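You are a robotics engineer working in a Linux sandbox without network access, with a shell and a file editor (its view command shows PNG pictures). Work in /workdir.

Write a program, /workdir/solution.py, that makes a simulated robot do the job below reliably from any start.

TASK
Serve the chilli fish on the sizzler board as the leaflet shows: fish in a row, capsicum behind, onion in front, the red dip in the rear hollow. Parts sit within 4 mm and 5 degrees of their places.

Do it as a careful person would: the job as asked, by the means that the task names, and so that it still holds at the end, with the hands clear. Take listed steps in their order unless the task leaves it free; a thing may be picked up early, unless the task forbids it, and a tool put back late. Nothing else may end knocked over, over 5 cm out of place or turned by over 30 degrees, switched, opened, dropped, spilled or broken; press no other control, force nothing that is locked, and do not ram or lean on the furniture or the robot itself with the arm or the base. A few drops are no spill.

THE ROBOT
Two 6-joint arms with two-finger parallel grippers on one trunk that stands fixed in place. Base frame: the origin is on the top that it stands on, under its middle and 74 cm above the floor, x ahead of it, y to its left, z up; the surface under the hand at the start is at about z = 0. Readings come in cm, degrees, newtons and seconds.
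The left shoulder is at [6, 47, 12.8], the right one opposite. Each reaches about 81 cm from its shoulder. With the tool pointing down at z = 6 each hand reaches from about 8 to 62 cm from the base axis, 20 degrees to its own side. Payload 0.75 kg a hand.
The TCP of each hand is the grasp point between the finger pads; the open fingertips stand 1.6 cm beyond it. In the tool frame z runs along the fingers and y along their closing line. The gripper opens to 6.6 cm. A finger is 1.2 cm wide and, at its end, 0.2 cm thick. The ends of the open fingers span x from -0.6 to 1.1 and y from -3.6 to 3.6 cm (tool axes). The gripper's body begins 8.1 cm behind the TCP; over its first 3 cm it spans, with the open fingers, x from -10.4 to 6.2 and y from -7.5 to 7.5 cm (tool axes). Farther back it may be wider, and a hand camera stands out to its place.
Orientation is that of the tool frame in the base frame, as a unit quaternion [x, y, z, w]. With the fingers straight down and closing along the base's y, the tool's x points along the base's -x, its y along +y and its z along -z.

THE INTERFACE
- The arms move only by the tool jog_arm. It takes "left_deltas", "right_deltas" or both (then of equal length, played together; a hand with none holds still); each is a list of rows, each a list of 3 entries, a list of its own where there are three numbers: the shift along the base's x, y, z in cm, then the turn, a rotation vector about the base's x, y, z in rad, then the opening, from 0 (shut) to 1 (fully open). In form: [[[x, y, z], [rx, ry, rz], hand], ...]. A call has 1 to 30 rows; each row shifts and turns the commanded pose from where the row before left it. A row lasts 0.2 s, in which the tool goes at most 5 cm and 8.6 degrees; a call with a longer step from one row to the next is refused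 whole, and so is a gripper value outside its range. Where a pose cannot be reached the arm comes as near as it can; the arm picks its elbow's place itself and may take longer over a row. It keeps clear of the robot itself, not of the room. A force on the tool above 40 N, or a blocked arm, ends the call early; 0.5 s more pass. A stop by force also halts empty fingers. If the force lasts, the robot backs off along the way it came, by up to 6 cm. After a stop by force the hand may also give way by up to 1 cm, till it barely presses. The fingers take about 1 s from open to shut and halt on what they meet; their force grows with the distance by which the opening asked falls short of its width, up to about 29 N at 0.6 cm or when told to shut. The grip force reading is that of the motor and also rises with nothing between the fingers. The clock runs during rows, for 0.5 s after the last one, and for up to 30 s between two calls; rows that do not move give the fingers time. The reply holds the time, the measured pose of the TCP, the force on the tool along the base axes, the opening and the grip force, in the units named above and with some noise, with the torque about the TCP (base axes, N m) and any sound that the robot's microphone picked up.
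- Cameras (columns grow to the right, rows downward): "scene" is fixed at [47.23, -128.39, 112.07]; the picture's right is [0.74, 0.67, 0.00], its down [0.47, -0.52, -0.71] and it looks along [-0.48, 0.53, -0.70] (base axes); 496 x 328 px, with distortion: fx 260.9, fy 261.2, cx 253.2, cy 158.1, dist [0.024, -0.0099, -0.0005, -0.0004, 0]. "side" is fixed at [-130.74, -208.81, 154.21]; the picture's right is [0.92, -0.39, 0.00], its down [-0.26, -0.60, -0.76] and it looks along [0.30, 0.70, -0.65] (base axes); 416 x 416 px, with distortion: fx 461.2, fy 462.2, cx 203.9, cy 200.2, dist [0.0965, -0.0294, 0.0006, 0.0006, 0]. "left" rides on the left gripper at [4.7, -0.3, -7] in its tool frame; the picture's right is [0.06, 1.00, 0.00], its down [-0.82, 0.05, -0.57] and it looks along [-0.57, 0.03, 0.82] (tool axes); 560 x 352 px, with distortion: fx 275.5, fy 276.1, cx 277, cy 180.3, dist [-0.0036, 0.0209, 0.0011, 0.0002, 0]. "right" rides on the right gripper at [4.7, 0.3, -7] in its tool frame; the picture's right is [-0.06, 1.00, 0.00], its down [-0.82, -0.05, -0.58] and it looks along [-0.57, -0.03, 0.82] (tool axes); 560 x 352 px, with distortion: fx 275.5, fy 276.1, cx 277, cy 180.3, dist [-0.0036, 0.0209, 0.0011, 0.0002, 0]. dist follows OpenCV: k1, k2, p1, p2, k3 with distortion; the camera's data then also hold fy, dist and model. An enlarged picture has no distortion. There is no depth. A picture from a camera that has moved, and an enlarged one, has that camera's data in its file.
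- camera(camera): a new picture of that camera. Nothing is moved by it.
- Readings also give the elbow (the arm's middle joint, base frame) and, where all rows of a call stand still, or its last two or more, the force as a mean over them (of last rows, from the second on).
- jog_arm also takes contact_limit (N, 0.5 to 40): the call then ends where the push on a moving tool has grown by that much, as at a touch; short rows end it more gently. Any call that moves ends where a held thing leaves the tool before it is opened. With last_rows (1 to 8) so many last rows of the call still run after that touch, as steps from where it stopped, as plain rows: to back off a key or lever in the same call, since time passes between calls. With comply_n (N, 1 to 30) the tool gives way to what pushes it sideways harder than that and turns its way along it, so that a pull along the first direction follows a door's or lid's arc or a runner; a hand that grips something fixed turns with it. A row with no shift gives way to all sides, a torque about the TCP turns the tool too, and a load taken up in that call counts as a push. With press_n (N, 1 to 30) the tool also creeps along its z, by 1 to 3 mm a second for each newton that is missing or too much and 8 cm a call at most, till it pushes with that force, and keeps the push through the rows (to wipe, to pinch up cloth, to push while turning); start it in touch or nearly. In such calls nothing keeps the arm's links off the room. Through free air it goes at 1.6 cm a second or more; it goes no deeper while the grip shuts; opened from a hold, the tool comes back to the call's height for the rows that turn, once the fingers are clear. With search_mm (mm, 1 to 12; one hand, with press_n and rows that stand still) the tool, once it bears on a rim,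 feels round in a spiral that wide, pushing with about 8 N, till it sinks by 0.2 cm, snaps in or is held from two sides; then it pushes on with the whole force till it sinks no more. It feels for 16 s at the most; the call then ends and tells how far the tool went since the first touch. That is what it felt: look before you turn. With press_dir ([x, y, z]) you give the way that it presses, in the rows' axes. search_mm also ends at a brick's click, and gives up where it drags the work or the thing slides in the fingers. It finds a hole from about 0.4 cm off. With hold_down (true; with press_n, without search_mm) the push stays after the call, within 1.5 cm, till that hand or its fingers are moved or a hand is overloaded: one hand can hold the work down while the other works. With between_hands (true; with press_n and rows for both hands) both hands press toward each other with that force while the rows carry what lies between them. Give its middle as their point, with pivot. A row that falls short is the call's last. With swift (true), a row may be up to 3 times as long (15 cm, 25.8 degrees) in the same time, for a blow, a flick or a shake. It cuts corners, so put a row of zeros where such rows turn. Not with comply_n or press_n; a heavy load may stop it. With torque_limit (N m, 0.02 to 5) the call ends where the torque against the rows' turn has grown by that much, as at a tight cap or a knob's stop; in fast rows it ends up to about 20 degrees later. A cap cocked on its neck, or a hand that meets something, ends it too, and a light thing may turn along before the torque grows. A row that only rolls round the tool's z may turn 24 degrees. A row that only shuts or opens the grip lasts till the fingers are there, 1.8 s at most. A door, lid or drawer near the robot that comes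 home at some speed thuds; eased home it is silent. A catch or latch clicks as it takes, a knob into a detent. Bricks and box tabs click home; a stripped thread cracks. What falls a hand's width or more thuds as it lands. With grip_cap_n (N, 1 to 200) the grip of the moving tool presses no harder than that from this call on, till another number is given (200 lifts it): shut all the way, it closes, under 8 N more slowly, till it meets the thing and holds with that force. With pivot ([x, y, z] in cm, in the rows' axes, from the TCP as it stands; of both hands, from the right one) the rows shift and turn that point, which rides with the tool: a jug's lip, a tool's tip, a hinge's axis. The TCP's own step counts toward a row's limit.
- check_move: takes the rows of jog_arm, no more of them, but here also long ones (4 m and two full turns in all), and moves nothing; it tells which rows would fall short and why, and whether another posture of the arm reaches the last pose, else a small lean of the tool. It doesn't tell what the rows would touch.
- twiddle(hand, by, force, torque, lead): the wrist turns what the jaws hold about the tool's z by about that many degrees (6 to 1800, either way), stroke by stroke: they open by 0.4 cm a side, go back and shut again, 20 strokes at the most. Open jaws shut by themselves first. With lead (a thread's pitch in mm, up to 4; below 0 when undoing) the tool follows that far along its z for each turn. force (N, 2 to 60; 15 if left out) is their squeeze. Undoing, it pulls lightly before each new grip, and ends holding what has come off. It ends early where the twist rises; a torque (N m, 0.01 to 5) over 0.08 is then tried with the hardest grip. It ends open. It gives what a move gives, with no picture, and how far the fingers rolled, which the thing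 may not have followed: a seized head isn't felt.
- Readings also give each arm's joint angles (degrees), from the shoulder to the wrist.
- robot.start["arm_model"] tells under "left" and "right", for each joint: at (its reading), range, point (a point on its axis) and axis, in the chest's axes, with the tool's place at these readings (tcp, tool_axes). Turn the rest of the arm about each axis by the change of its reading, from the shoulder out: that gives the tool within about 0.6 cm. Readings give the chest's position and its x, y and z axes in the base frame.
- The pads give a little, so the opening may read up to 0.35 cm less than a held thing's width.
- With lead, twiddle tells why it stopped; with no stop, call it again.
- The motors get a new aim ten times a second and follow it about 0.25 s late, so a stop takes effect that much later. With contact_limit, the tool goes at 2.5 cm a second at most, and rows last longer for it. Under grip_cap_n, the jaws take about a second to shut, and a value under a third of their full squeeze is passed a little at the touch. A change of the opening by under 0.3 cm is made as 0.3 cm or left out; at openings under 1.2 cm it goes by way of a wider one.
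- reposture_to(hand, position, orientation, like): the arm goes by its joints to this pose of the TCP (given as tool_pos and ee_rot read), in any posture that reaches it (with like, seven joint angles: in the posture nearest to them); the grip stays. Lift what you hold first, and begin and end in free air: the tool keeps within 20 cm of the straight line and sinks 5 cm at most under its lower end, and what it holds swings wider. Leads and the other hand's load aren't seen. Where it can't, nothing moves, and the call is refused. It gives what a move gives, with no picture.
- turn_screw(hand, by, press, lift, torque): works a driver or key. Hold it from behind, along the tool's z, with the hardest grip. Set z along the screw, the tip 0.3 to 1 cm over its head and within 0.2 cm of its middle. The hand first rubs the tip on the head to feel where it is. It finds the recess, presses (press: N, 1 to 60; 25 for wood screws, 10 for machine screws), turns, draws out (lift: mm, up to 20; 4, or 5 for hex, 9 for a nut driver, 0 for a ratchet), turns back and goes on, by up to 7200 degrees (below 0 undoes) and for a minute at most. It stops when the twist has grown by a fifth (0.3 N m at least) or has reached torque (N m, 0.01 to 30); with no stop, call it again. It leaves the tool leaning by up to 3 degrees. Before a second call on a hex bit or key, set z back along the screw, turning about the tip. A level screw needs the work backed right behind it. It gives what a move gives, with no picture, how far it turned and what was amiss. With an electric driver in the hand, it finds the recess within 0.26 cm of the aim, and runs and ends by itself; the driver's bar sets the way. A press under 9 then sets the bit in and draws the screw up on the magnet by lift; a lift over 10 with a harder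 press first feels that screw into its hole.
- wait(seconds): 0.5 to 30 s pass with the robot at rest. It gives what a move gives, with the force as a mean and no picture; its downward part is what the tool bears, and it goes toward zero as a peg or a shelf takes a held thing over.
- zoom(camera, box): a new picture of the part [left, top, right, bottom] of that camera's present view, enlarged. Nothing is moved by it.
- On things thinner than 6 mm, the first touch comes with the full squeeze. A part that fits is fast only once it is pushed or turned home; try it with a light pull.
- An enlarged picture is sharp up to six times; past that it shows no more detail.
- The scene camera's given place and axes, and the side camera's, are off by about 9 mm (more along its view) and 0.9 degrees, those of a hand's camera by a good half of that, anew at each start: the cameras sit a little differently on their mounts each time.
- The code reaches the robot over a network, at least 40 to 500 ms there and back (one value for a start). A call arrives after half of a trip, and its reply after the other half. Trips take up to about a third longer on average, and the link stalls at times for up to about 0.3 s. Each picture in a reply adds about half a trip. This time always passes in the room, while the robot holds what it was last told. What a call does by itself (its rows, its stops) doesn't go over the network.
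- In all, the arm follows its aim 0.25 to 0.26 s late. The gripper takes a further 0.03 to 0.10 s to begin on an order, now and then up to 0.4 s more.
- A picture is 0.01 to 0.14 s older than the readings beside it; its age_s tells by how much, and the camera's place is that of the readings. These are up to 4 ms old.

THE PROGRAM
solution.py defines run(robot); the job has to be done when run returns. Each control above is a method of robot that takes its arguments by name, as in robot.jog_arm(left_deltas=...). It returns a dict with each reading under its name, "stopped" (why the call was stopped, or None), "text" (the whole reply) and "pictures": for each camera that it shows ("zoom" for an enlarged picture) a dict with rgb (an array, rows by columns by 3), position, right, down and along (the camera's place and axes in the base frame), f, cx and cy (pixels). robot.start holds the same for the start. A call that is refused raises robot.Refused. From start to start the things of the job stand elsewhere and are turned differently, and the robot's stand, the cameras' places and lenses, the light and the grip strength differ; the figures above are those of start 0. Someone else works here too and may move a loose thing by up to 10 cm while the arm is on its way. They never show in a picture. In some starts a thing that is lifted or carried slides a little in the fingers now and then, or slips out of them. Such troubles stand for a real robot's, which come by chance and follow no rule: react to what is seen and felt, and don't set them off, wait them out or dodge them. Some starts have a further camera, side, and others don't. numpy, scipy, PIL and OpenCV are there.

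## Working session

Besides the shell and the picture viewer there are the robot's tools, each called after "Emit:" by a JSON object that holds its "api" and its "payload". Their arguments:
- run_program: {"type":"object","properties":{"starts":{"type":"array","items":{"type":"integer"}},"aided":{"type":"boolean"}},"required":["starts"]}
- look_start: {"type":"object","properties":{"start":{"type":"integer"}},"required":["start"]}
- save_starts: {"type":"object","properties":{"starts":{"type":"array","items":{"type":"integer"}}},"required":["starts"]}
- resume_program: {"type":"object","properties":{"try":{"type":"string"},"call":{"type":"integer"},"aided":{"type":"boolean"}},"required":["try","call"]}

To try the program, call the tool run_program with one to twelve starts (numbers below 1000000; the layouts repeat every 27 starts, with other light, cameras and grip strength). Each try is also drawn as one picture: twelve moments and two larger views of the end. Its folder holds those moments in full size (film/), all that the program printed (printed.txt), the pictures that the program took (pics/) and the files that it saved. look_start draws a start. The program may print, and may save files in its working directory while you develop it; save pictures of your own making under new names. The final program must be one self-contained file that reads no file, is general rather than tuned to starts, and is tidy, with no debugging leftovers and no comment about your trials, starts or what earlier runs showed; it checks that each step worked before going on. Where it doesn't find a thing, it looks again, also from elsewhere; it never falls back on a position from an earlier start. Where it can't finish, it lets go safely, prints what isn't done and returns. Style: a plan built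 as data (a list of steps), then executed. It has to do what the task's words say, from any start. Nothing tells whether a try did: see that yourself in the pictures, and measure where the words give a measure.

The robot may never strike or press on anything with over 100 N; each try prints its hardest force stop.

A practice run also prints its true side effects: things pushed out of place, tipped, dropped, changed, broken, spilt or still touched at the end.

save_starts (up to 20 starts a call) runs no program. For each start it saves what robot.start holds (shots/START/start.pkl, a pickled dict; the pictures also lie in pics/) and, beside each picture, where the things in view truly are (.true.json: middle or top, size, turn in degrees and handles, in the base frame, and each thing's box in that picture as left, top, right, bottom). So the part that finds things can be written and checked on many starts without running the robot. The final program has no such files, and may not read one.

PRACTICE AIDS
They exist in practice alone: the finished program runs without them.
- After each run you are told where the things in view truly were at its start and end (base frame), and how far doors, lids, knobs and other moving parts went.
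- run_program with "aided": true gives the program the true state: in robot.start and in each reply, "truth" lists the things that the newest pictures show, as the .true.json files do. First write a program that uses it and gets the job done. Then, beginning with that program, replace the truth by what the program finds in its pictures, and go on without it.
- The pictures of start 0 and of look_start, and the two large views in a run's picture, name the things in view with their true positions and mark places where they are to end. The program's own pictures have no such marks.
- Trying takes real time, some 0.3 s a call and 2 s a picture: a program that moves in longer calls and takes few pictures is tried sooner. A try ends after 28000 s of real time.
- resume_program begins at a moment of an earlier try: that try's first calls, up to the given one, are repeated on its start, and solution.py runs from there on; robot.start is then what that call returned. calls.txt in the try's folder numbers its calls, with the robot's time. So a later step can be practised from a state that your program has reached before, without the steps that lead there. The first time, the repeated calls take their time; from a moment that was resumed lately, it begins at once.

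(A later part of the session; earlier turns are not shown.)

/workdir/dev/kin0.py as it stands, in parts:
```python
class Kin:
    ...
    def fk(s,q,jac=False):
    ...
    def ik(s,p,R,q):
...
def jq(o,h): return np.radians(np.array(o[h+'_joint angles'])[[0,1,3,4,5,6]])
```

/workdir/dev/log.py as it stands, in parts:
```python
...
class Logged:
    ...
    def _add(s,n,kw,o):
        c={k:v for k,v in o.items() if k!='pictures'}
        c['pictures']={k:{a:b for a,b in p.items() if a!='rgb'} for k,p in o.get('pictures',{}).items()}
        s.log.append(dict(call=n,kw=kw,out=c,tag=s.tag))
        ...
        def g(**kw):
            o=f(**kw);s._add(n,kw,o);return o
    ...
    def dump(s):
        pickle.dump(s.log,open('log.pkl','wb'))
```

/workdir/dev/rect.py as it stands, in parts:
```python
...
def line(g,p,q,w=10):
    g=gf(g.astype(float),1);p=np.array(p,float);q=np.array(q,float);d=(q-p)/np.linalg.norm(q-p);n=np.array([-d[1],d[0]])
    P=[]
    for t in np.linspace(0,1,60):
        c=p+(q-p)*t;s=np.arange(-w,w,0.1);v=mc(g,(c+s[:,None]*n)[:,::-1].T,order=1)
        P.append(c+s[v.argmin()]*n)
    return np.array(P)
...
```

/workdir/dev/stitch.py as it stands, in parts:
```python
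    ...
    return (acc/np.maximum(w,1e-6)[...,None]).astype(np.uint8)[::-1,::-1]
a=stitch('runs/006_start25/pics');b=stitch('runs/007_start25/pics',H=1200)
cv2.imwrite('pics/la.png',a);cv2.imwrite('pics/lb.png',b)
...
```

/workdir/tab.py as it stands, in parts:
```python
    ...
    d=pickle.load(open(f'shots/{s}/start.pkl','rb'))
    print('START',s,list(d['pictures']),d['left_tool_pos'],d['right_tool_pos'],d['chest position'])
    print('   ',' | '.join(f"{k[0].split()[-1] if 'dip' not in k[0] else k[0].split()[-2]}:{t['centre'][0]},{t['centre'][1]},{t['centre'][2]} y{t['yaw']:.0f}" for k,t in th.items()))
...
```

View /workdir/pics/m.png

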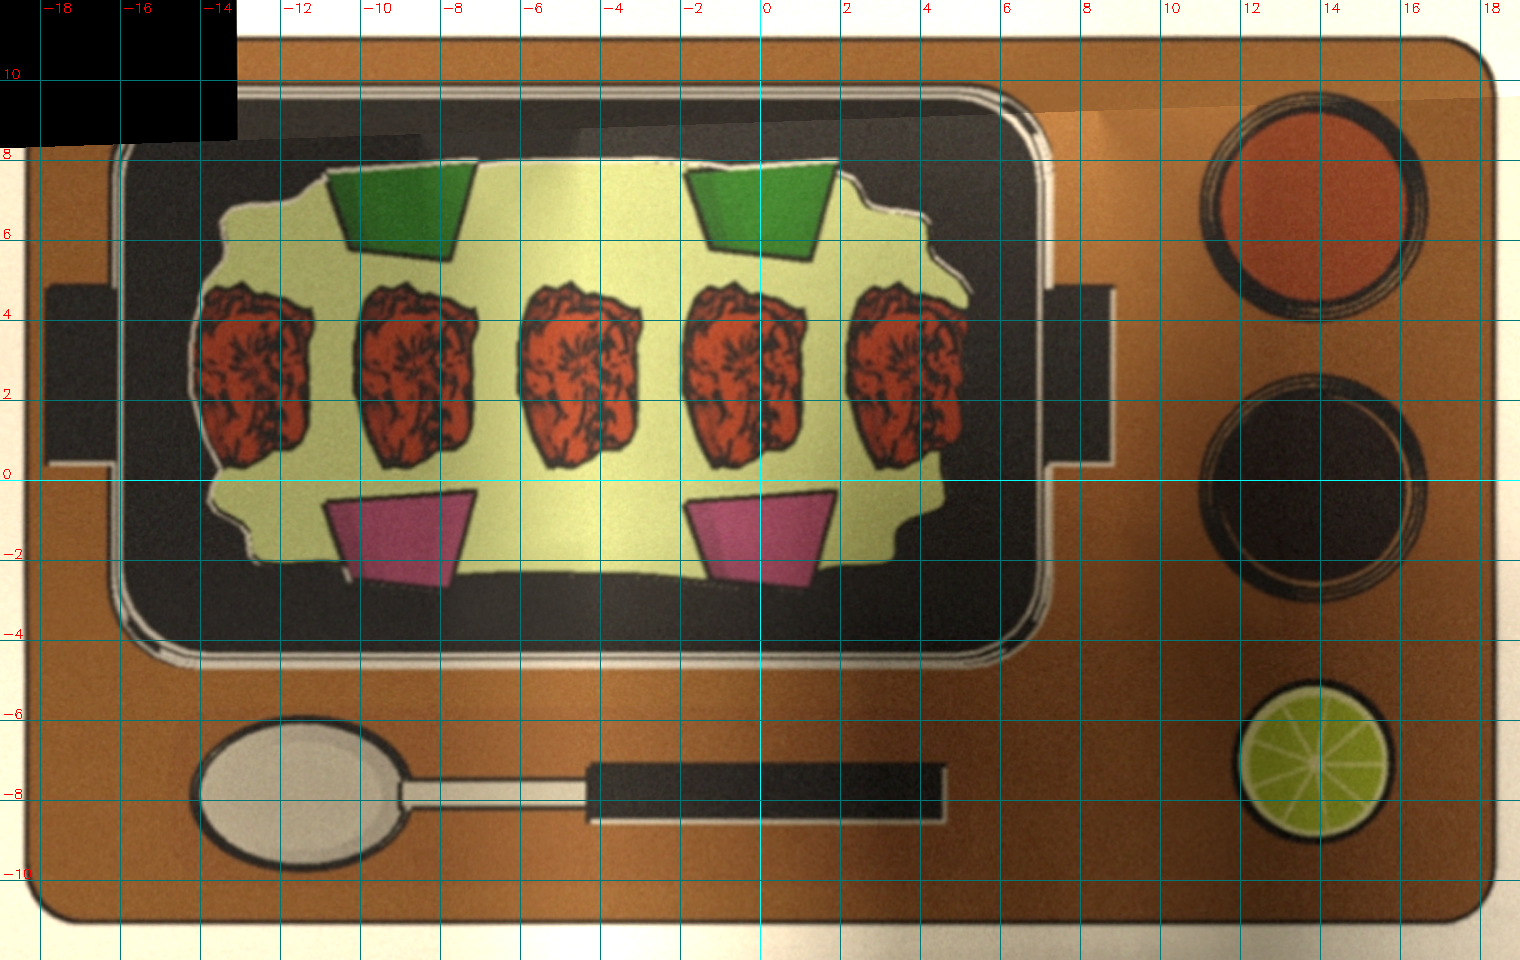

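```bash
cd /workdir; cat > dev/an.py <<'E'
import cv2,json,glob,pickle,numpy as np
from scipy.spatial.transform import Rotation as Rot
from scipy.ndimage import map_coordinates as mc, gaussian_filter as gf
from scipy.optimize import least_squares
np.set_printoptions(precision=3,suppress=True,linewidth=170)
def load(run):
    log=pickle.load(open(run+'/log.pkl','rb'))
    fs=[f for f in sorted(glob.glob(run+'/pics/*.png'),key=lambda f:int(f.split('/')[-1].split('_')[0])) if not f.split('/')[-1].startswith('000')]
    k=0
    for e in log[1:]:
        for c,p in e['out']['pictures'].items():
            assert c in fs[k],(c,fs[k]);p['file']=fs[k];k+=1
    for c,p in log[0]['out']['pictures'].items(): p['file']=run+f'/pics/000_{c}.png'
    return log
class Pic:
    def __init__(s,p):
        s.file=p['file'];im=cv2.imread(p['file'])[...,::-1].copy();s.f=p['f'];s.c=np.array([p['cx'],p['cy']])
        if 'dist' in p:
            K=np.array([[p['f'],0,p['cx']],[0,p['fy'],p['cy']],[0,0,1]]);K2=K.copy();K2[1,1]=p['f']
            m=cv2.initUndistortRectifyMap(K,np.array(p['dist'],float),None,K2,im.shape[1::-1],cv2.CV_32FC1)
            im=cv2.remap(im,*m,cv2.INTER_CUBIC,borderMode=cv2.BORDER_REPLICATE)
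        s.rgb=im;s.R=Rot.from_matrix(np.array([p['right'],p['down'],p['along']]).T).as_matrix();s.p=np.array(p['position'],float)
        s.R0=s.R.copy();s.p0=s.p.copy()
    def proj(s,X,R=None,p=None):
        R=s.R if R is None else R;p=s.p if p is None else p
        c=(X-p)@R;return c[...,:2]/c[...,2:]*s.f+s.c
    def back(s,uv,z):
        uv=np.asarray(uv,float);d=np.concatenate([(uv-s.c)/s.f,np.ones(uv.shape[:-1]+(1,))],-1)@s.R.T
        return s.p+d*((z-s.p[2])/d[...,2])[...,None]
def rrect(a,b,r,step=0.4,c=(0,0)):
    P=[];N=[]
    for k,(sx,sy) in enumerate([(1,1),(-1,1),(-1,-1),(1,-1)]):
        for t in np.linspace(0,np.pi/2,8)[1:-1]+k*np.pi/2:
            n=np.array([np.cos(t),np.sin(t)]);P.append(np.array([sx*(a-r),sy*(b-r)])+r*n);N.append(n)
        t=(k+1)*np.pi/2;n=np.round([np.cos(t),np.sin(t)]);s2=[(-1,1),(-1,-1),(1,-1),(1,1)][k]
        A=np.array([sx*(a-r),sy*(b-r)])+r*n;B=np.array([s2[0]*(a-r),s2[1]*(b-r)])+r*n
        m=int(np.linalg.norm(B-A)/step)
        if m:
            for u in np.linspace(0,1,m+1): P.append(A+(B-A)*u);N.append(n)
    return np.array(P)+c,np.array(N)
def rz(d): return Rot.from_euler('z',d,degrees=True).as_matrix()
def z3(P,z): return np.c_[P,np.zeros(len(P))+z]
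def topview(pic,z,org,yaw,w,h,K=30):
    u,v=np.meshgrid((np.arange(int(w*K))+.5)/K-w/2,h/2-(np.arange(int(h*K))+.5)/K)
    X=np.stack([u,v,u*0+z],-1)@rz(yaw).T+[org[0],org[1],0]
    uv=pic.proj(X).astype(np.float32)
    return cv2.remap(pic.rgb,uv[...,0],uv[...,1],cv2.INTER_LINEAR),uv
def edges(pic,F,X,Nn,rng,bad,thr):
    uv=pic.proj(X);T=np.cross([0,0,1.],Nn) if Nn.shape[1]==3 else None
    t=pic.proj(X+T*0.01)-uv;n=np.c_[t[:,1],-t[:,0]];n/=np.linalg.norm(n,axis=1)[:,None]
    n*=np.sign(((pic.proj(X+Nn*0.01)-uv)*n).sum(1))[:,None]
    s=np.arange(-rng,rng+.01,0.25);S=uv[:,None]+s[None,:,None]*n[:,None]
    v=mc(F,[S[...,1],S[...,0]],order=1,mode='nearest');g=-np.gradient(v,axis=1)*4
    bm=mc(bad.astype(float),[S[...,1],S[...,0]],order=0,cval=1)>0;g[bm]=0
    k=g.argmax(1);i=np.arange(len(k));ok=(g[i,k]>thr)&(k>0)&(k<len(s)-1)&~bm[i,np.clip(k-6,0,len(s)-1)]&~bm[i,np.clip(k+6,0,len(s)-1)]&(((X-pic.p)@pic.R)[:,2]>2)
    w=np.clip(g-0.6*g[i,k][:,None],0,None)*(np.abs(s[None]-s[k][:,None])<3);off=(w*s).sum(1)/(w.sum(1)+1e-9)
    return ok,uv+off[:,None]*n,n
def fitcam(pic,X,q,n,prior=0.02):
    R,p=pic.R,pic.p
    def res(x): return np.r_[((pic.proj(X,cv2.Rodrigues(x[:3]*.03)[0]@R,p+x[3:])-q)*n).sum(1),prior*x]
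    r=least_squares(res,np.zeros(6),loss='cauchy',f_scale=max(.4,pic.fs))
    pic.R=cv2.Rodrigues(r.x[:3]*.03)[0]@R;pic.p=p+r.x[3:];return r.fun[:-6]
E
cat > dev/a1.py <<'E'
from an import *
log=load('runs/007_start25');B=np.array([35.7,17,0]);RB=rz(-88)
E=[e for e in log if e['call']=='camera' and e['tag']=='board']
pics=[Pic(e['out']['pictures']['left']) for e in E]
mx=np.percentile([p.rgb.max(2) for p in pics],90,axis=0);bad=cv2.dilate((mx<75).astype(np.uint8),np.ones((7,7)))>0
np.save('dev/bad66.npy',bad)
P,N=rrect(18.3,11,1.3);X0=z3(P,0)@RB.T+B;Nn=z3(N,0)@RB.T
out=[];tv=[]
for k,pic in enumerate(pics):
    c=gf(pic.rgb.astype(float),(1,1,0))+5;F=np.log(c[...,0]/c[...,2])
    for rng in (30,20,10,5,3,3):
        X=X0.copy();face=((pic.p-X)*Nn).sum(1)>0;X[:,2]=np.where(face,0,2);pic.fs=rng/6
        ok,q,n=edges(pic,F,X,Nn,rng,bad,0.05);r=fitcam(pic,X[ok],q[ok],n[ok],0.3 if rng>8 else 0.05)
    o=[e for e in log[:log.index(E[k])] if e['call']=='jog_arm'][-1]['out']
    tcp=np.array(o['left_tool_pos']);dR=pic.R@pic.R0.T;t2=pic.p+dR@(tcp-pic.p0)
    print(k,ok.sum(),face[ok].sum(),'rms %.2f'%np.median(abs(r)),'dcam',pic.p-pic.p0,'rot',np.degrees(Rot.from_matrix(dR).as_rotvec()),'dtcp',t2-tcp,o['left_joint angles'])
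    out.append((pic.R,pic.p));im,uv=topview(pic,2,B,-88,38,24,35)
    m=cv2.remap((~bad).astype(np.uint8),uv[...,0],uv[...,1],0);tv.append(np.where(m[...,None]>0,im,np.nan))
pickle.dump(out,open('dev/cams7.pkl','wb'))
M=np.nan_to_num(np.nanmedian(np.array(tv,np.float32),0)).astype(np.uint8)[...,::-1].copy();K=35
for i in range(-18,19,2): cv2.line(M,((i+19)*K,0),((i+19)*K,24*K),(120,120,0),1);cv2.putText(M,str(i),((i+19)*K+2,12),0,.45,(0,0,255),1)
for i in range(-10,11,2): cv2.line(M,(0,(12-i)*K),(38*K,(12-i)*K),(120,120,0),1);cv2.putText(M,str(i),(2,(12-i)*K-2),0,.45,(0,0,255),1)
cv2.imwrite('pics/m.png',M)
E
PYTHONPATH=dev python3 dev/a1.py 2>&1 | grep -v Warn
```

```text
Traceback (most recent call last):
  File "/workdir/dev/a1.py", line 1, in <module>
    from an import *
  File "/workdir/dev/an.py", line 1, in <module>
    import cv2,json,glob,pickle,numpy as np
ModuleNotFoundError: No module named 'cv2'
```

View /workdir/pics/m.png

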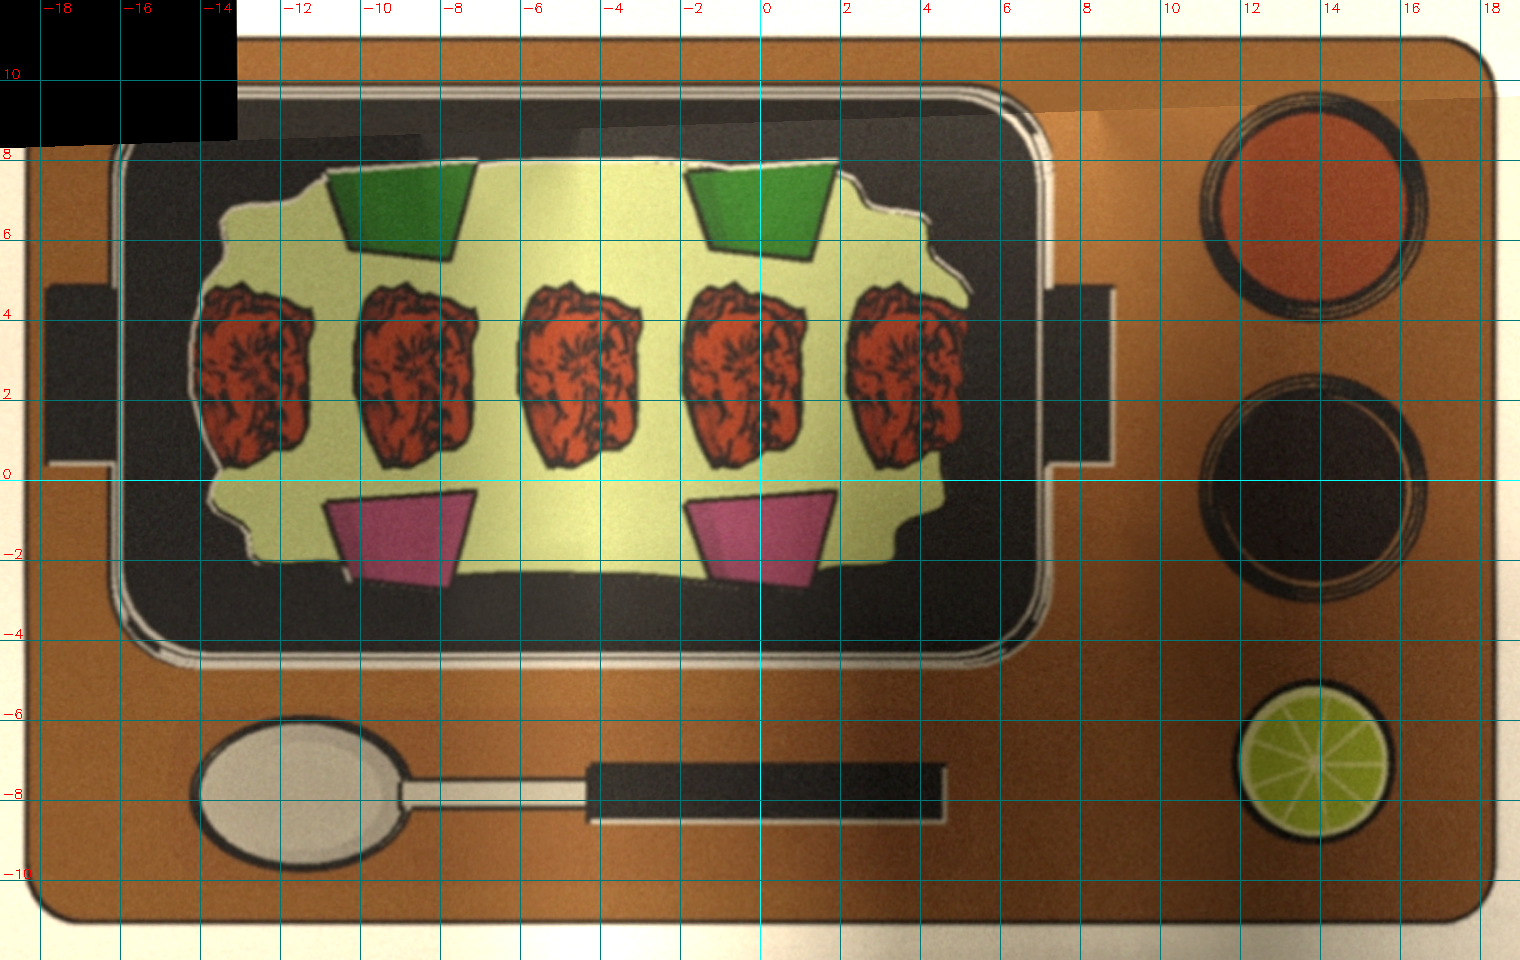

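```bash
cd /workdir; python3 dev/a1.py 2>&1 | grep -v Warn
```

```text
0 127 6 rms 0.07 dcam [-0.404  3.505  1.61 ] rot [-2.477  1.692 -2.145] dtcp [-0.609  3.029  1.47 ] [52.9, 4.1, 0.0, 86.8, -0.1, 90.2, 52.8]
Traceback (most recent call last):
  File "/workdir/dev/a1.py", line 14, in <module>
    o=[e for e in log[:log.index(E[k])] if e['call']=='jog_arm'][-1]['out']
                       ~~~~~~~~~^^^^^^
ValueError: The truth value of an array with more than one element is ambiguous. Use a.any() or a.all()
```

```bash
cd /workdir; python3 - <<'E'
s=open('dev/an.py').read()
s=s.replace("    k=0\n    for e in log[1:]:\n","    k=0;last=log[0]['out']\n    for e in log[1:]:\n        if 'left_tool_pos' in e['out']: last=e['out']\n        e['state']=last\n")
open('dev/an.py','w').write(s)
s=open('dev/a1.py').read()
s=s.replace("o=[e for e in log[:log.index(E[k])] if e['call']=='jog_arm'][-1]['out']","o=E[k]['state']")
open('dev/a1.py','w').write(s)
E
python3 dev/a1.py 2>&1 | grep -v Warn; python3 -c "
import pickle
l=pickle.load(open('/workdir/runs/007_start25/log.pkl','rb'))
print([e for e in l if e['call']=='camera'][0]['out'].keys())"
```

```text
0 127 6 rms 0.07 dcam [-0.404  3.505  1.61 ] rot [-2.477  1.692 -2.145] dtcp [-0.609  3.029  1.47 ] [52.9, 4.1, 0.0, 86.8, -0.1, 90.2, 52.8]
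1 216 0 rms 0.11 dcam [-0.422 -0.176 -1.089] rot [-0.03  -0.846 -0.03 ] dtcp [-0.305 -0.182 -1.048] [42.1, 18.0, 0.0, 61.2, 10.6, 111.3, 45.2]
2 70 0 rms 0.67 dcam [ 1.441 -0.107  0.82 ] rot [ 2.437  3.464 -3.578] dtcp [0.974 0.077 0.68 ] [40.8, 18.9, 0.0, 78.2, 9.9, 93.4, 40.5]
3 133 0 rms 0.20 dcam [1.518 5.846 1.431] rot [-6.693  4.328 -3.65 ] dtcp [1.021 4.767 1.064] [44.7, 13.7, 0.0, 74.2, 9.5, 96.4, 75.5]
4 149 0 rms 0.09 dcam [-0.034  2.288 -0.886] rot [-0.392 -0.287 -0.253] dtcp [ 0.02   2.231 -0.905] [54.2, 17.1, 0.0, 67.4, -0.9, 95.8, 113.7]
5 159 0 rms 0.11 dcam [ 2.406  2.945 -1.076] rot [-0.673  4.16  -0.065] dtcp [ 1.91   2.864 -1.092] [51.6, 24.6, 0.0, 55.9, -1.0, 100.5, 140.8]
6 179 0 rms 0.10 dcam [-0.151 -0.297 -0.938] rot [-0.295 -0.839 -0.052] dtcp [-0.03  -0.338 -0.957] [38.0, 4.1, 0.0, 86.7, 14.6, 79.1, 127.1]
7 168 0 rms 0.14 dcam [ 0.008 -0.327 -0.844] rot [-0.362 -0.813 -0.253] dtcp [ 0.132 -0.372 -0.877] [42.5, 0.1, 0.0, 91.4, 5.3, 71.9, 161.5]
8 132 0 rms 0.39 dcam [ 1.971  0.498 -1.384] rot [2.078 3.811 1.272] dtcp [ 1.446  0.697 -1.122] [54.0, 30.0, 0.0, 60.2, -6.7, 98.7, 143.8]
9 121 0 rms 0.06 dcam [0.337 0.646 0.289] rot [-0.267 -0.258 -0.352] dtcp [0.392 0.594 0.285] [58.1, 17.4, 0.0, 85.7, -10.4, 81.4, 105.1]
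10 75 4 rms 0.72 dcam [-6.814  1.786  0.021] rot [-1.16  -8.826 -8.   ] dtcp [-5.784  0.938  0.808] [48.5, 11.3, 0.0, 95.3, 0.0, 74.6, 48.6]
11 110 0 rms 0.31 dcam [ 0.503 -3.639  1.204] rot [7.356 1.247 0.612] dtcp [ 0.344 -2.601  1.01 ] [44.9, 13.0, 0.0, 75.7, 2.9, 100.8, 15.3]
12 102 31 rms 0.52 dcam [-6.154 -5.647 -3.216] rot [  5.699 -14.138  -0.73 ] dtcp [-4.486 -4.996 -2.789] [42.0, 0.9, 0.0, 90.4, 0.9, 90.3, -17.9]
13 193 0 rms 0.12 dcam [-0.65   0.476 -0.993] rot [ 0.03  -1.92  -0.229] dtcp [-0.435  0.479 -0.991] [37.0, 3.3, 0.0, 86.2, 1.1, 91.5, -52.8]
14 149 0 rms 0.15 dcam [-1.306 -1.026  0.225] rot [ 2.859 -1.904  1.4  ] dtcp [-0.958 -0.708 -0.052] [32.6, 2.3, 0.0, 102.2, 9.7, 72.5, -59.9]
15 107 0 rms 0.10 dcam [-1.238 -1.301 -0.346] rot [ 0.306 -4.484 -0.389] dtcp [-0.722 -1.289 -0.077] [44.6, 5.4, 0.0, 97.4, 0.9, 77.2, -0.7]
16 236 86 rms 0.12 dcam [-0.444 -0.159 -1.15 ] rot [-0.137 -1.227 -0.218] dtcp [-0.291 -0.194 -1.052] [54.6, 3.2, 0.0, 81.6, 0.0, 96.9, 54.3]
dict_keys(['stopped', 'text', 'taken', 'pictures'])
```

View /workdir/pics/m.png

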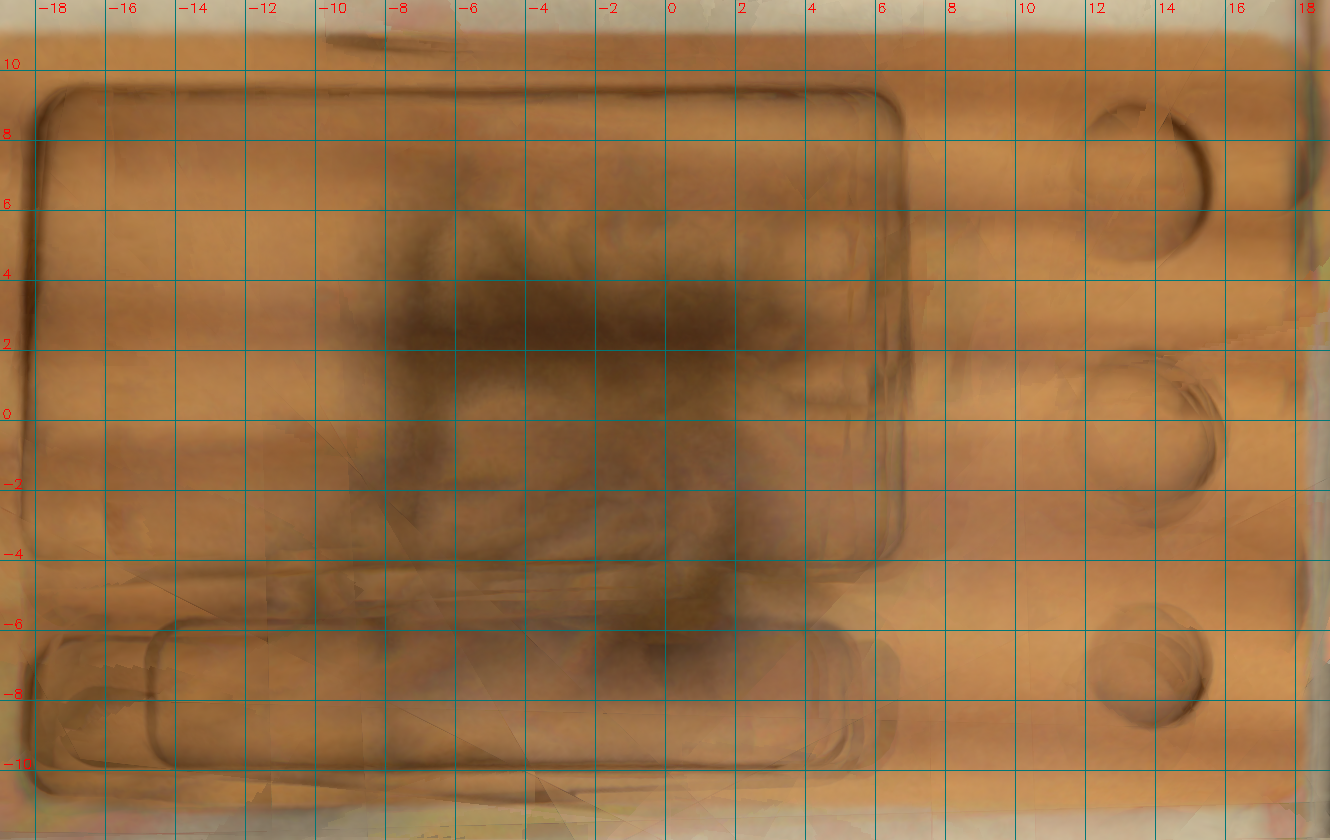

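```bash
cd /workdir; python3 - <<'E'
s=open('dev/a1.py').read()
s=s.replace("F=np.log(c[...,0]/c[...,2])","F=np.clip(np.log(c[...,0]/c[...,2]),0,0.85);pic.p=pic.p+[-.4,-.2,-1.05];pic.R=Rot.from_euler('y',-1,degrees=True).as_matrix()@pic.R")
s=s.replace("(30,20,10,5,3,3)","(12,10,5,3,3)").replace("0.3 if rng>8 else 0.05","0.5 if rng>8 else 0.2")
s=s.replace("38,24,35)","38,24,30)").replace("K=35","K=30")
open('dev/a1.py','w').write(s)
E
python3 dev/a1.py 2>&1 | grep -v Warn
```

```text
0 140 0 rms 0.09 dcam [-0.096 -0.287 -1.103] rot [ 0.101 -0.793 -0.161] dtcp [ 0.003 -0.287 -1.039] [52.9, 4.1, 0.0, 86.8, -0.1, 90.2, 52.8]
1 216 0 rms 0.11 dcam [-0.42  -0.16  -1.093] rot [-0.054 -0.841 -0.046] dtcp [-0.303 -0.17  -1.053] [42.1, 18.0, 0.0, 61.2, 10.6, 111.3, 45.2]
2 109 0 rms 0.11 dcam [-0.194 -0.211 -1.159] rot [ 0.137 -0.575 -0.168] dtcp [-0.114 -0.2   -1.13 ] [40.8, 18.9, 0.0, 78.2, 9.9, 93.4, 40.5]
3 185 0 rms 0.12 dcam [-0.267 -0.184 -1.088] rot [-0.129 -0.725 -0.145] dtcp [-0.164 -0.208 -1.059] [44.7, 13.7, 0.0, 74.2, 9.5, 96.4, 75.5]
4 166 0 rms 0.10 dcam [-0.132  0.014 -0.941] rot [-0.539 -0.614 -0.357] dtcp [-0.031 -0.065 -0.958] [54.2, 17.1, 0.0, 67.4, -0.9, 95.8, 113.7]
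5 189 0 rms 0.09 dcam [-0.097 -0.013 -0.902] rot [-0.578 -0.64  -0.124] dtcp [-0.01  -0.082 -0.954] [51.6, 24.6, 0.0, 55.9, -1.0, 100.5, 140.8]
6 179 0 rms 0.10 dcam [-0.234 -0.312 -0.937] rot [-0.293 -0.988 -0.054] dtcp [-0.092 -0.353 -0.957] [38.0, 4.1, 0.0, 86.7, 14.6, 79.1, 127.1]
7 168 0 rms 0.11 dcam [-0.023 -0.266 -0.848] rot [-0.449 -0.872 -0.279] dtcp [ 0.11  -0.323 -0.886] [42.5, 0.1, 0.0, 91.4, 5.3, 71.9, 161.5]
8 156 0 rms 0.11 dcam [ 0.003  0.121 -0.939] rot [-0.62  -0.341 -0.287] dtcp [ 0.068  0.057 -1.005] [54.0, 30.0, 0.0, 60.2, -6.7, 98.7, 143.8]
9 141 0 rms 0.10 dcam [ 0.266 -0.283 -0.936] rot [-0.132 -0.002 -0.29 ] dtcp [ 0.29  -0.316 -0.946] [58.1, 17.4, 0.0, 85.7, -10.4, 81.4, 105.1]
10 71 0 rms 0.09 dcam [ 0.201 -0.622 -1.101] rot [ 0.568 -0.344  0.208] dtcp [ 0.242 -0.535 -1.069] [48.5, 11.3, 0.0, 95.3, 0.0, 74.6, 48.6]
11 184 0 rms 0.13 dcam [-0.415 -0.07  -1.16 ] rot [-0.056 -1.163 -0.36 ] dtcp [-0.268 -0.097 -1.095] [44.9, 13.0, 0.0, 75.7, 2.9, 100.8, 15.3]
12 168 0 rms 0.09 dcam [-1.234 -0.069 -1.411] rot [ 0.265 -3.062 -0.193] dtcp [-0.87  -0.045 -1.295] [42.0, 0.9, 0.0, 90.4, 0.9, 90.3, -17.9]
13 193 0 rms 0.12 dcam [-0.623  0.444 -0.99 ] rot [ 0.066 -1.872 -0.244] dtcp [-0.414  0.452 -0.991] [37.0, 3.3, 0.0, 86.2, 1.1, 91.5, -52.8]
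14 158 0 rms 0.10 dcam [-0.191  0.173 -0.987] rot [ 0.226 -1.027 -0.165] dtcp [-0.097  0.198 -1.009] [32.6, 2.3, 0.0, 102.2, 9.7, 72.5, -59.9]
15 143 0 rms 0.08 dcam [ 0.047  0.261 -0.942] rot [ 0.043 -0.446 -0.37 ] dtcp [ 0.08   0.245 -0.918] [44.6, 5.4, 0.0, 97.4, 0.9, 77.2, -0.7]
16 236 86 rms 0.10 dcam [-0.413 -0.183 -1.145] rot [-0.106 -1.171 -0.221] dtcp [-0.267 -0.214 -1.052] [54.6, 3.2, 0.0, 81.6, 0.0, 96.9, 54.3]
```

View /workdir/pics/m.png

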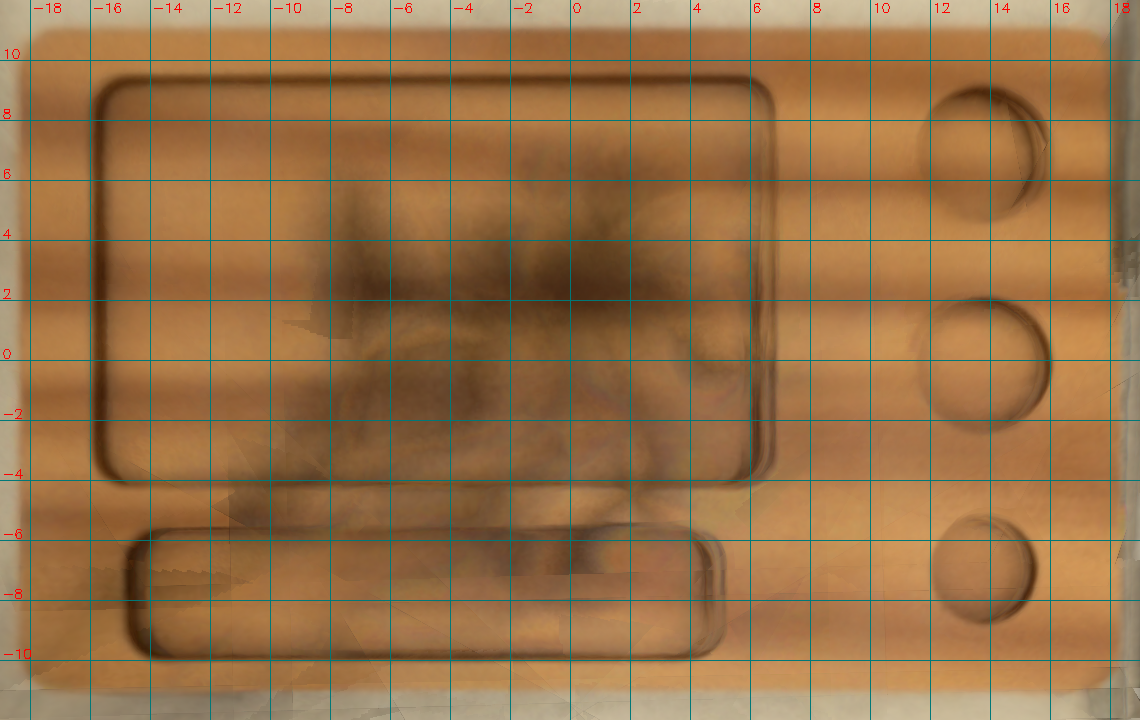

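```bash
cd /workdir; cat > dev/a2.py <<'E'
from an import *
exec(open('dev/kin0.py').read())
log=load('runs/007_start25');st=log[0]['out'];K=Kin(st,'left')
p=np.array(st['left_tool_pos']);R=Rot.from_quat(st['left_ee_rot']);prev=None;n=0
for e in log[1:]:
    if e['call']!='jog_arm' or 'left_deltas' not in e['kw']: continue
    for r in e['kw']['left_deltas']: p=p+r[0];R=Rot.from_rotvec(r[1])*R
    o=e['out'];q=jq(o,'left');pf,Rf=K.fk(q)
    qm,_=K.ik(np.array(o['left_tool_pos']),Rot.from_quat(o['left_ee_rot']).as_matrix(),q)
    qc,_=K.ik(p,R.as_matrix(),q);n+=1
    if prev is not None and (n<16 or (e['tag']=='steps' and n%2==0 and n<82)): print('fk',np.round(pf-o['left_tool_pos'],2),'dcmd',np.round(np.degrees(qc-prev[0]),1),'dq',np.round(np.degrees(qm-prev[1]),1),'lag',np.round(np.degrees(qc-qm),2))
    prev=qc,qm
E
python3 dev/a2.py
```

```text
fk [-0.    0.04  0.01] dcmd [  8.   19.6 -32.9  -0.8  14.9   4.3] dq [  7.9  19.3 -31.7  -0.9  13.9   4.5] lag [ 0.19  0.88 -2.56 -0.04  1.45  0.34]
fk [0.   0.03 0.01] dcmd [ -7.4 -30.   25.2  15.9  17.   -8.1] dq [ -7.2 -28.1  23.2  15.7  17.9  -7.6] lag [-0.06 -1.01 -0.48  0.16  0.52 -0.15]
fk [-0.03 -0.    0.02] dcmd [  7.8 -10.1  18.1   0.   -8.    7.8] dq [  7.8 -10.3  18.1   0.1  -7.7   7.7] lag [-0.07 -0.81 -0.47  0.1   0.2  -0.07]
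fk [ 0.01 -0.02 -0.02] dcmd [-10.7  15.6 -26.2  10.8  21.5  -7.6] dq [-10.8  13.8 -25.5  10.7  21.1  -7.6] lag [-0.01  0.96 -1.14  0.13  0.65 -0.13]
fk [0.02 0.02 0.02] dcmd [ -1.1   1.5  16.6  -1.  -17.7  -4.5] dq [ -1.2   1.   16.9  -0.8 -17.8  -4.6] lag [ 0.04  1.48 -1.4  -0.02  0.78 -0.02]
fk [-0.   -0.02 -0.01] dcmd [ 4.1 -7.8 -4.  -0.   2.9 35.3] dq [ 3.8 -5.2 -4.  -0.4  3.1 34.9] lag [ 0.26 -1.08 -1.39  0.3   0.63  0.41]
fk [0.01 0.04 0.05] dcmd [ 8.9  4.8 -5.9 -9.7 -1.5 37.9] dq [  9.6   3.5  -6.8 -10.4  -0.7  38.4] lag [-0.36  0.29 -0.52  0.96 -0.14 -0.01]
fk [-0.   -0.01 -0.03] dcmd [ -2.7   6.8 -10.6  -0.    3.7  27.3] dq [ -2.7   7.4 -11.5   0.    4.7  26.8] lag [-0.38 -0.27  0.4   0.94 -1.16  0.43]
fk [-0.04 -0.02  0.02] dcmd [-13.9 -21.7  31.1  16.2 -21.3 -15.6] dq [-13.6 -20.5  30.8  15.6 -21.5 -13.7] lag [-0.65 -1.48  0.63  1.55 -1.01 -1.49]
fk [-0.02 -0.02 -0.01] dcmd [ 4.9 -4.2  5.1 -9.8 -7.9 35.5] dq [ 4.6 -4.1  4.7 -9.4 -7.2 34.5] lag [-0.27 -1.64  1.    1.16 -1.71 -0.56]
fk [0.01 0.02 0.  ] dcmd [ 11.6  32.  -33.  -12.3  28.  -17.7] dq [ 11.5  30.  -31.3 -11.9  27.  -17.7] lag [-0.21  0.32 -0.63  0.79 -0.61 -0.54]
fk [-0.03  0.02  0.01] dcmd [  4.2 -14.5  26.1  -3.9 -17.2 -38.6] dq [  4.1 -12.7  25.6  -3.7 -17.5 -38.7] lag [-0.11 -1.54 -0.11  0.6  -0.37 -0.47]
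fk [ 0.01  0.01 -0.01] dcmd [ -9.6  -5.6   9.4   9.9  -6.1 -56.4] dq [ -9.5  -6.1   9.6  10.4  -6.7 -56.5] lag [-0.18 -1.03 -0.34  0.09  0.23 -0.32]
fk [0.01 0.   0.04] dcmd [ -3.3   3.5 -20.    2.6  26.2 -33. ] dq [ -3.6   1.8 -19.7   2.9  26.4 -33.3] lag [ 0.1   0.59 -0.65 -0.2   0.07 -0.04]
fk [-0.02 -0.01  0.01] dcmd [ 46.9  29.4  -7.3   0.  -22.1  46.9] dq [ 47.9  27.1  -5.4  -0.5 -23.3  47.7] lag [ 0.81  1.48 -1.96 -0.52  0.39  1.13]
fk [0.01 0.02 0.06] dcmd [-0.2  0.3 -0.4 -0.   0.1 -0.2] dq [-0.1  0.4 -0.4 -0.   0.  -0.1] lag [ 0.46  1.32 -1.75 -0.45  0.43  0.75]
fk [ 0.02 -0.01 -0.02] dcmd [-0.2  0.3 -0.4 -0.   0.1 -0.2] dq [-0.2  0.3 -0.6 -0.   0.3 -0.2] lag [ 0.37  1.42 -1.56 -0.48  0.31  0.55]
fk [-0.06 -0.   -0.05] dcmd [-0.2  0.3 -0.4 -0.   0.1 -0.2] dq [-0.1  0.4 -0.6 -0.   0.3 -0.1] lag [ 0.29  1.45 -1.54 -0.48  0.25  0.48]
fk [-0.01 -0.01  0.01] dcmd [ 0.2 -0.3  0.4  0.  -0.1  0.2] dq [ 0. -0.  0. -0. -0.  0.] lag [ 0.6   0.86 -0.74 -0.48  0.04  0.78]
fk [-0.02  0.02 -0.04] dcmd [ 0.2 -0.3  0.4  0.  -0.1  0.2] dq [ 0.2 -0.1  0.4 -0.  -0.2  0.2] lag [ 0.6   0.39 -0.8  -0.48  0.15  0.91]
fk [ 0.01  0.02 -0.02] dcmd [ 0.2 -0.3  0.4  0.  -0.1  0.2] dq [0.2 0.  0.4 0.  0.  0.2] lag [ 0.6  -0.22 -0.78 -0.43  0.02  0.88]
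fk [-0.01  0.01  0.02] dcmd [ 0.2 -0.3  0.4  0.  -0.1  0.2] dq [ 0.2 -0.2  0.4  0.1 -0.1  0.1] lag [ 0.61 -0.52 -0.85 -0.48  0.13  0.91]
fk [-0.01 -0.   -0.01] dcmd [ 0.2 -0.3  0.4  0.  -0.1  0.2] dq [ 0.4 -0.3  0.5 -0.2 -0.2  0.5] lag [ 0.51 -0.42 -1.01 -0.32  0.23  0.75]
fk [-0.   -0.01 -0.03] dcmd [-0.2  0.3 -0.4 -0.   0.1 -0.2] dq [-0.2 -0.  -0.1  0.1  0.1 -0.1] lag [ 0.3   0.17 -1.66 -0.42  0.36  0.47]
fk [-0.02 -0.03  0.02] dcmd [-0.2  0.3 -0.4 -0.   0.1 -0.2] dq [-0.2 -0.1 -0.3  0.1 -0.  -0.2] lag [ 0.39  0.77 -1.84 -0.43  0.51  0.56]
fk [0.01 0.   0.03] dcmd [-0.2 -0.2  0.3 -0.  -0.1 -0.2] dq [-0.2 -0.  -0.  -0.   0.1 -0.2] lag [ 0.33  0.35 -1.21 -0.42  0.29  0.5 ]
fk [-0.05 -0.02 -0.03] dcmd [-0.3 -0.2  0.3 -0.  -0.1 -0.3] dq [-0.3 -0.   0.2  0.   0.  -0.3] lag [ 0.41 -0.03 -0.86 -0.45  0.07  0.59]
fk [-0.07 -0.03 -0.04] dcmd [-0.3 -0.2  0.3 -0.  -0.1 -0.3] dq [-0.3  0.   0.1  0.1 -0.  -0.3] lag [ 0.45 -0.32 -0.93 -0.48  0.17  0.65]
fk [ 0.02  0.07 -0.03] dcmd [ 0.3  0.2 -0.3  0.   0.1  0.3] dq [ 0.3 -0.  -0.1  0.   0.1  0.2] lag [ 0.62  0.12 -1.42 -0.48  0.22  0.93]
fk [-0.01 -0.01 -0.02] dcmd [ 0.2  0.2 -0.3  0.   0.1  0.2] dq [ 0.3  0.1 -0.4 -0.1  0.2  0.3] lag [ 0.67  0.46 -1.61 -0.35  0.26  0.93]
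fk [-0.01  0.04 -0.05] dcmd [ 0.2  0.2 -0.3  0.   0.1  0.2] dq [ 0.3 -0.  -0.1 -0.1  0.   0.3] lag [ 0.6   0.91 -1.76 -0.35  0.38  0.86]
fk [-0.    0.   -0.03] dcmd [ 0.2  0.2 -0.3  0.   0.1  0.2] dq [ 0.2 -0.1 -0.2 -0.  -0.   0.2] lag [ 0.66  1.3  -1.74 -0.42  0.29  0.94]
fk [-0.04  0.01 -0.02] dcmd [ 0.2  0.2 -0.3  0.   0.1  0.2] dq [ 0.3  0.1 -0.2  0.  -0.1  0.3] lag [ 0.7   1.62 -1.94 -0.48  0.49  0.99]
fk [ 0.02 -0.03  0.02] dcmd [-0.2 -0.2  0.3 -0.  -0.1 -0.2] dq [-0.2 -0.   0.   0.  -0.  -0.1] lag [ 0.42  1.19 -1.34 -0.48  0.32  0.6 ]
fk [-0.03  0.01 -0.01] dcmd [-0.2 -0.2  0.3 -0.  -0.1 -0.2] dq [-0.2  0.1  0.1  0.   0.1 -0.2] lag [ 0.44  0.72 -0.92 -0.52  0.12  0.64]
fk [ 0.    0.02 -0.01] dcmd [-0.  -0.1 -0.2 -0.   0.4  0. ] dq [ 0.  -0.1  0.1 -0.1  0.3  0. ] lag [ 0.45  0.48 -1.42 -0.43  0.38  0.61]
fk [ 0.02  0.01 -0.03] dcmd [-0.  -0.1 -0.2 -0.   0.4  0. ] dq [-0.   0.  -0.1  0.   0.3 -0. ] lag [ 0.44  0.2  -1.73 -0.4   0.39  0.6 ]
```

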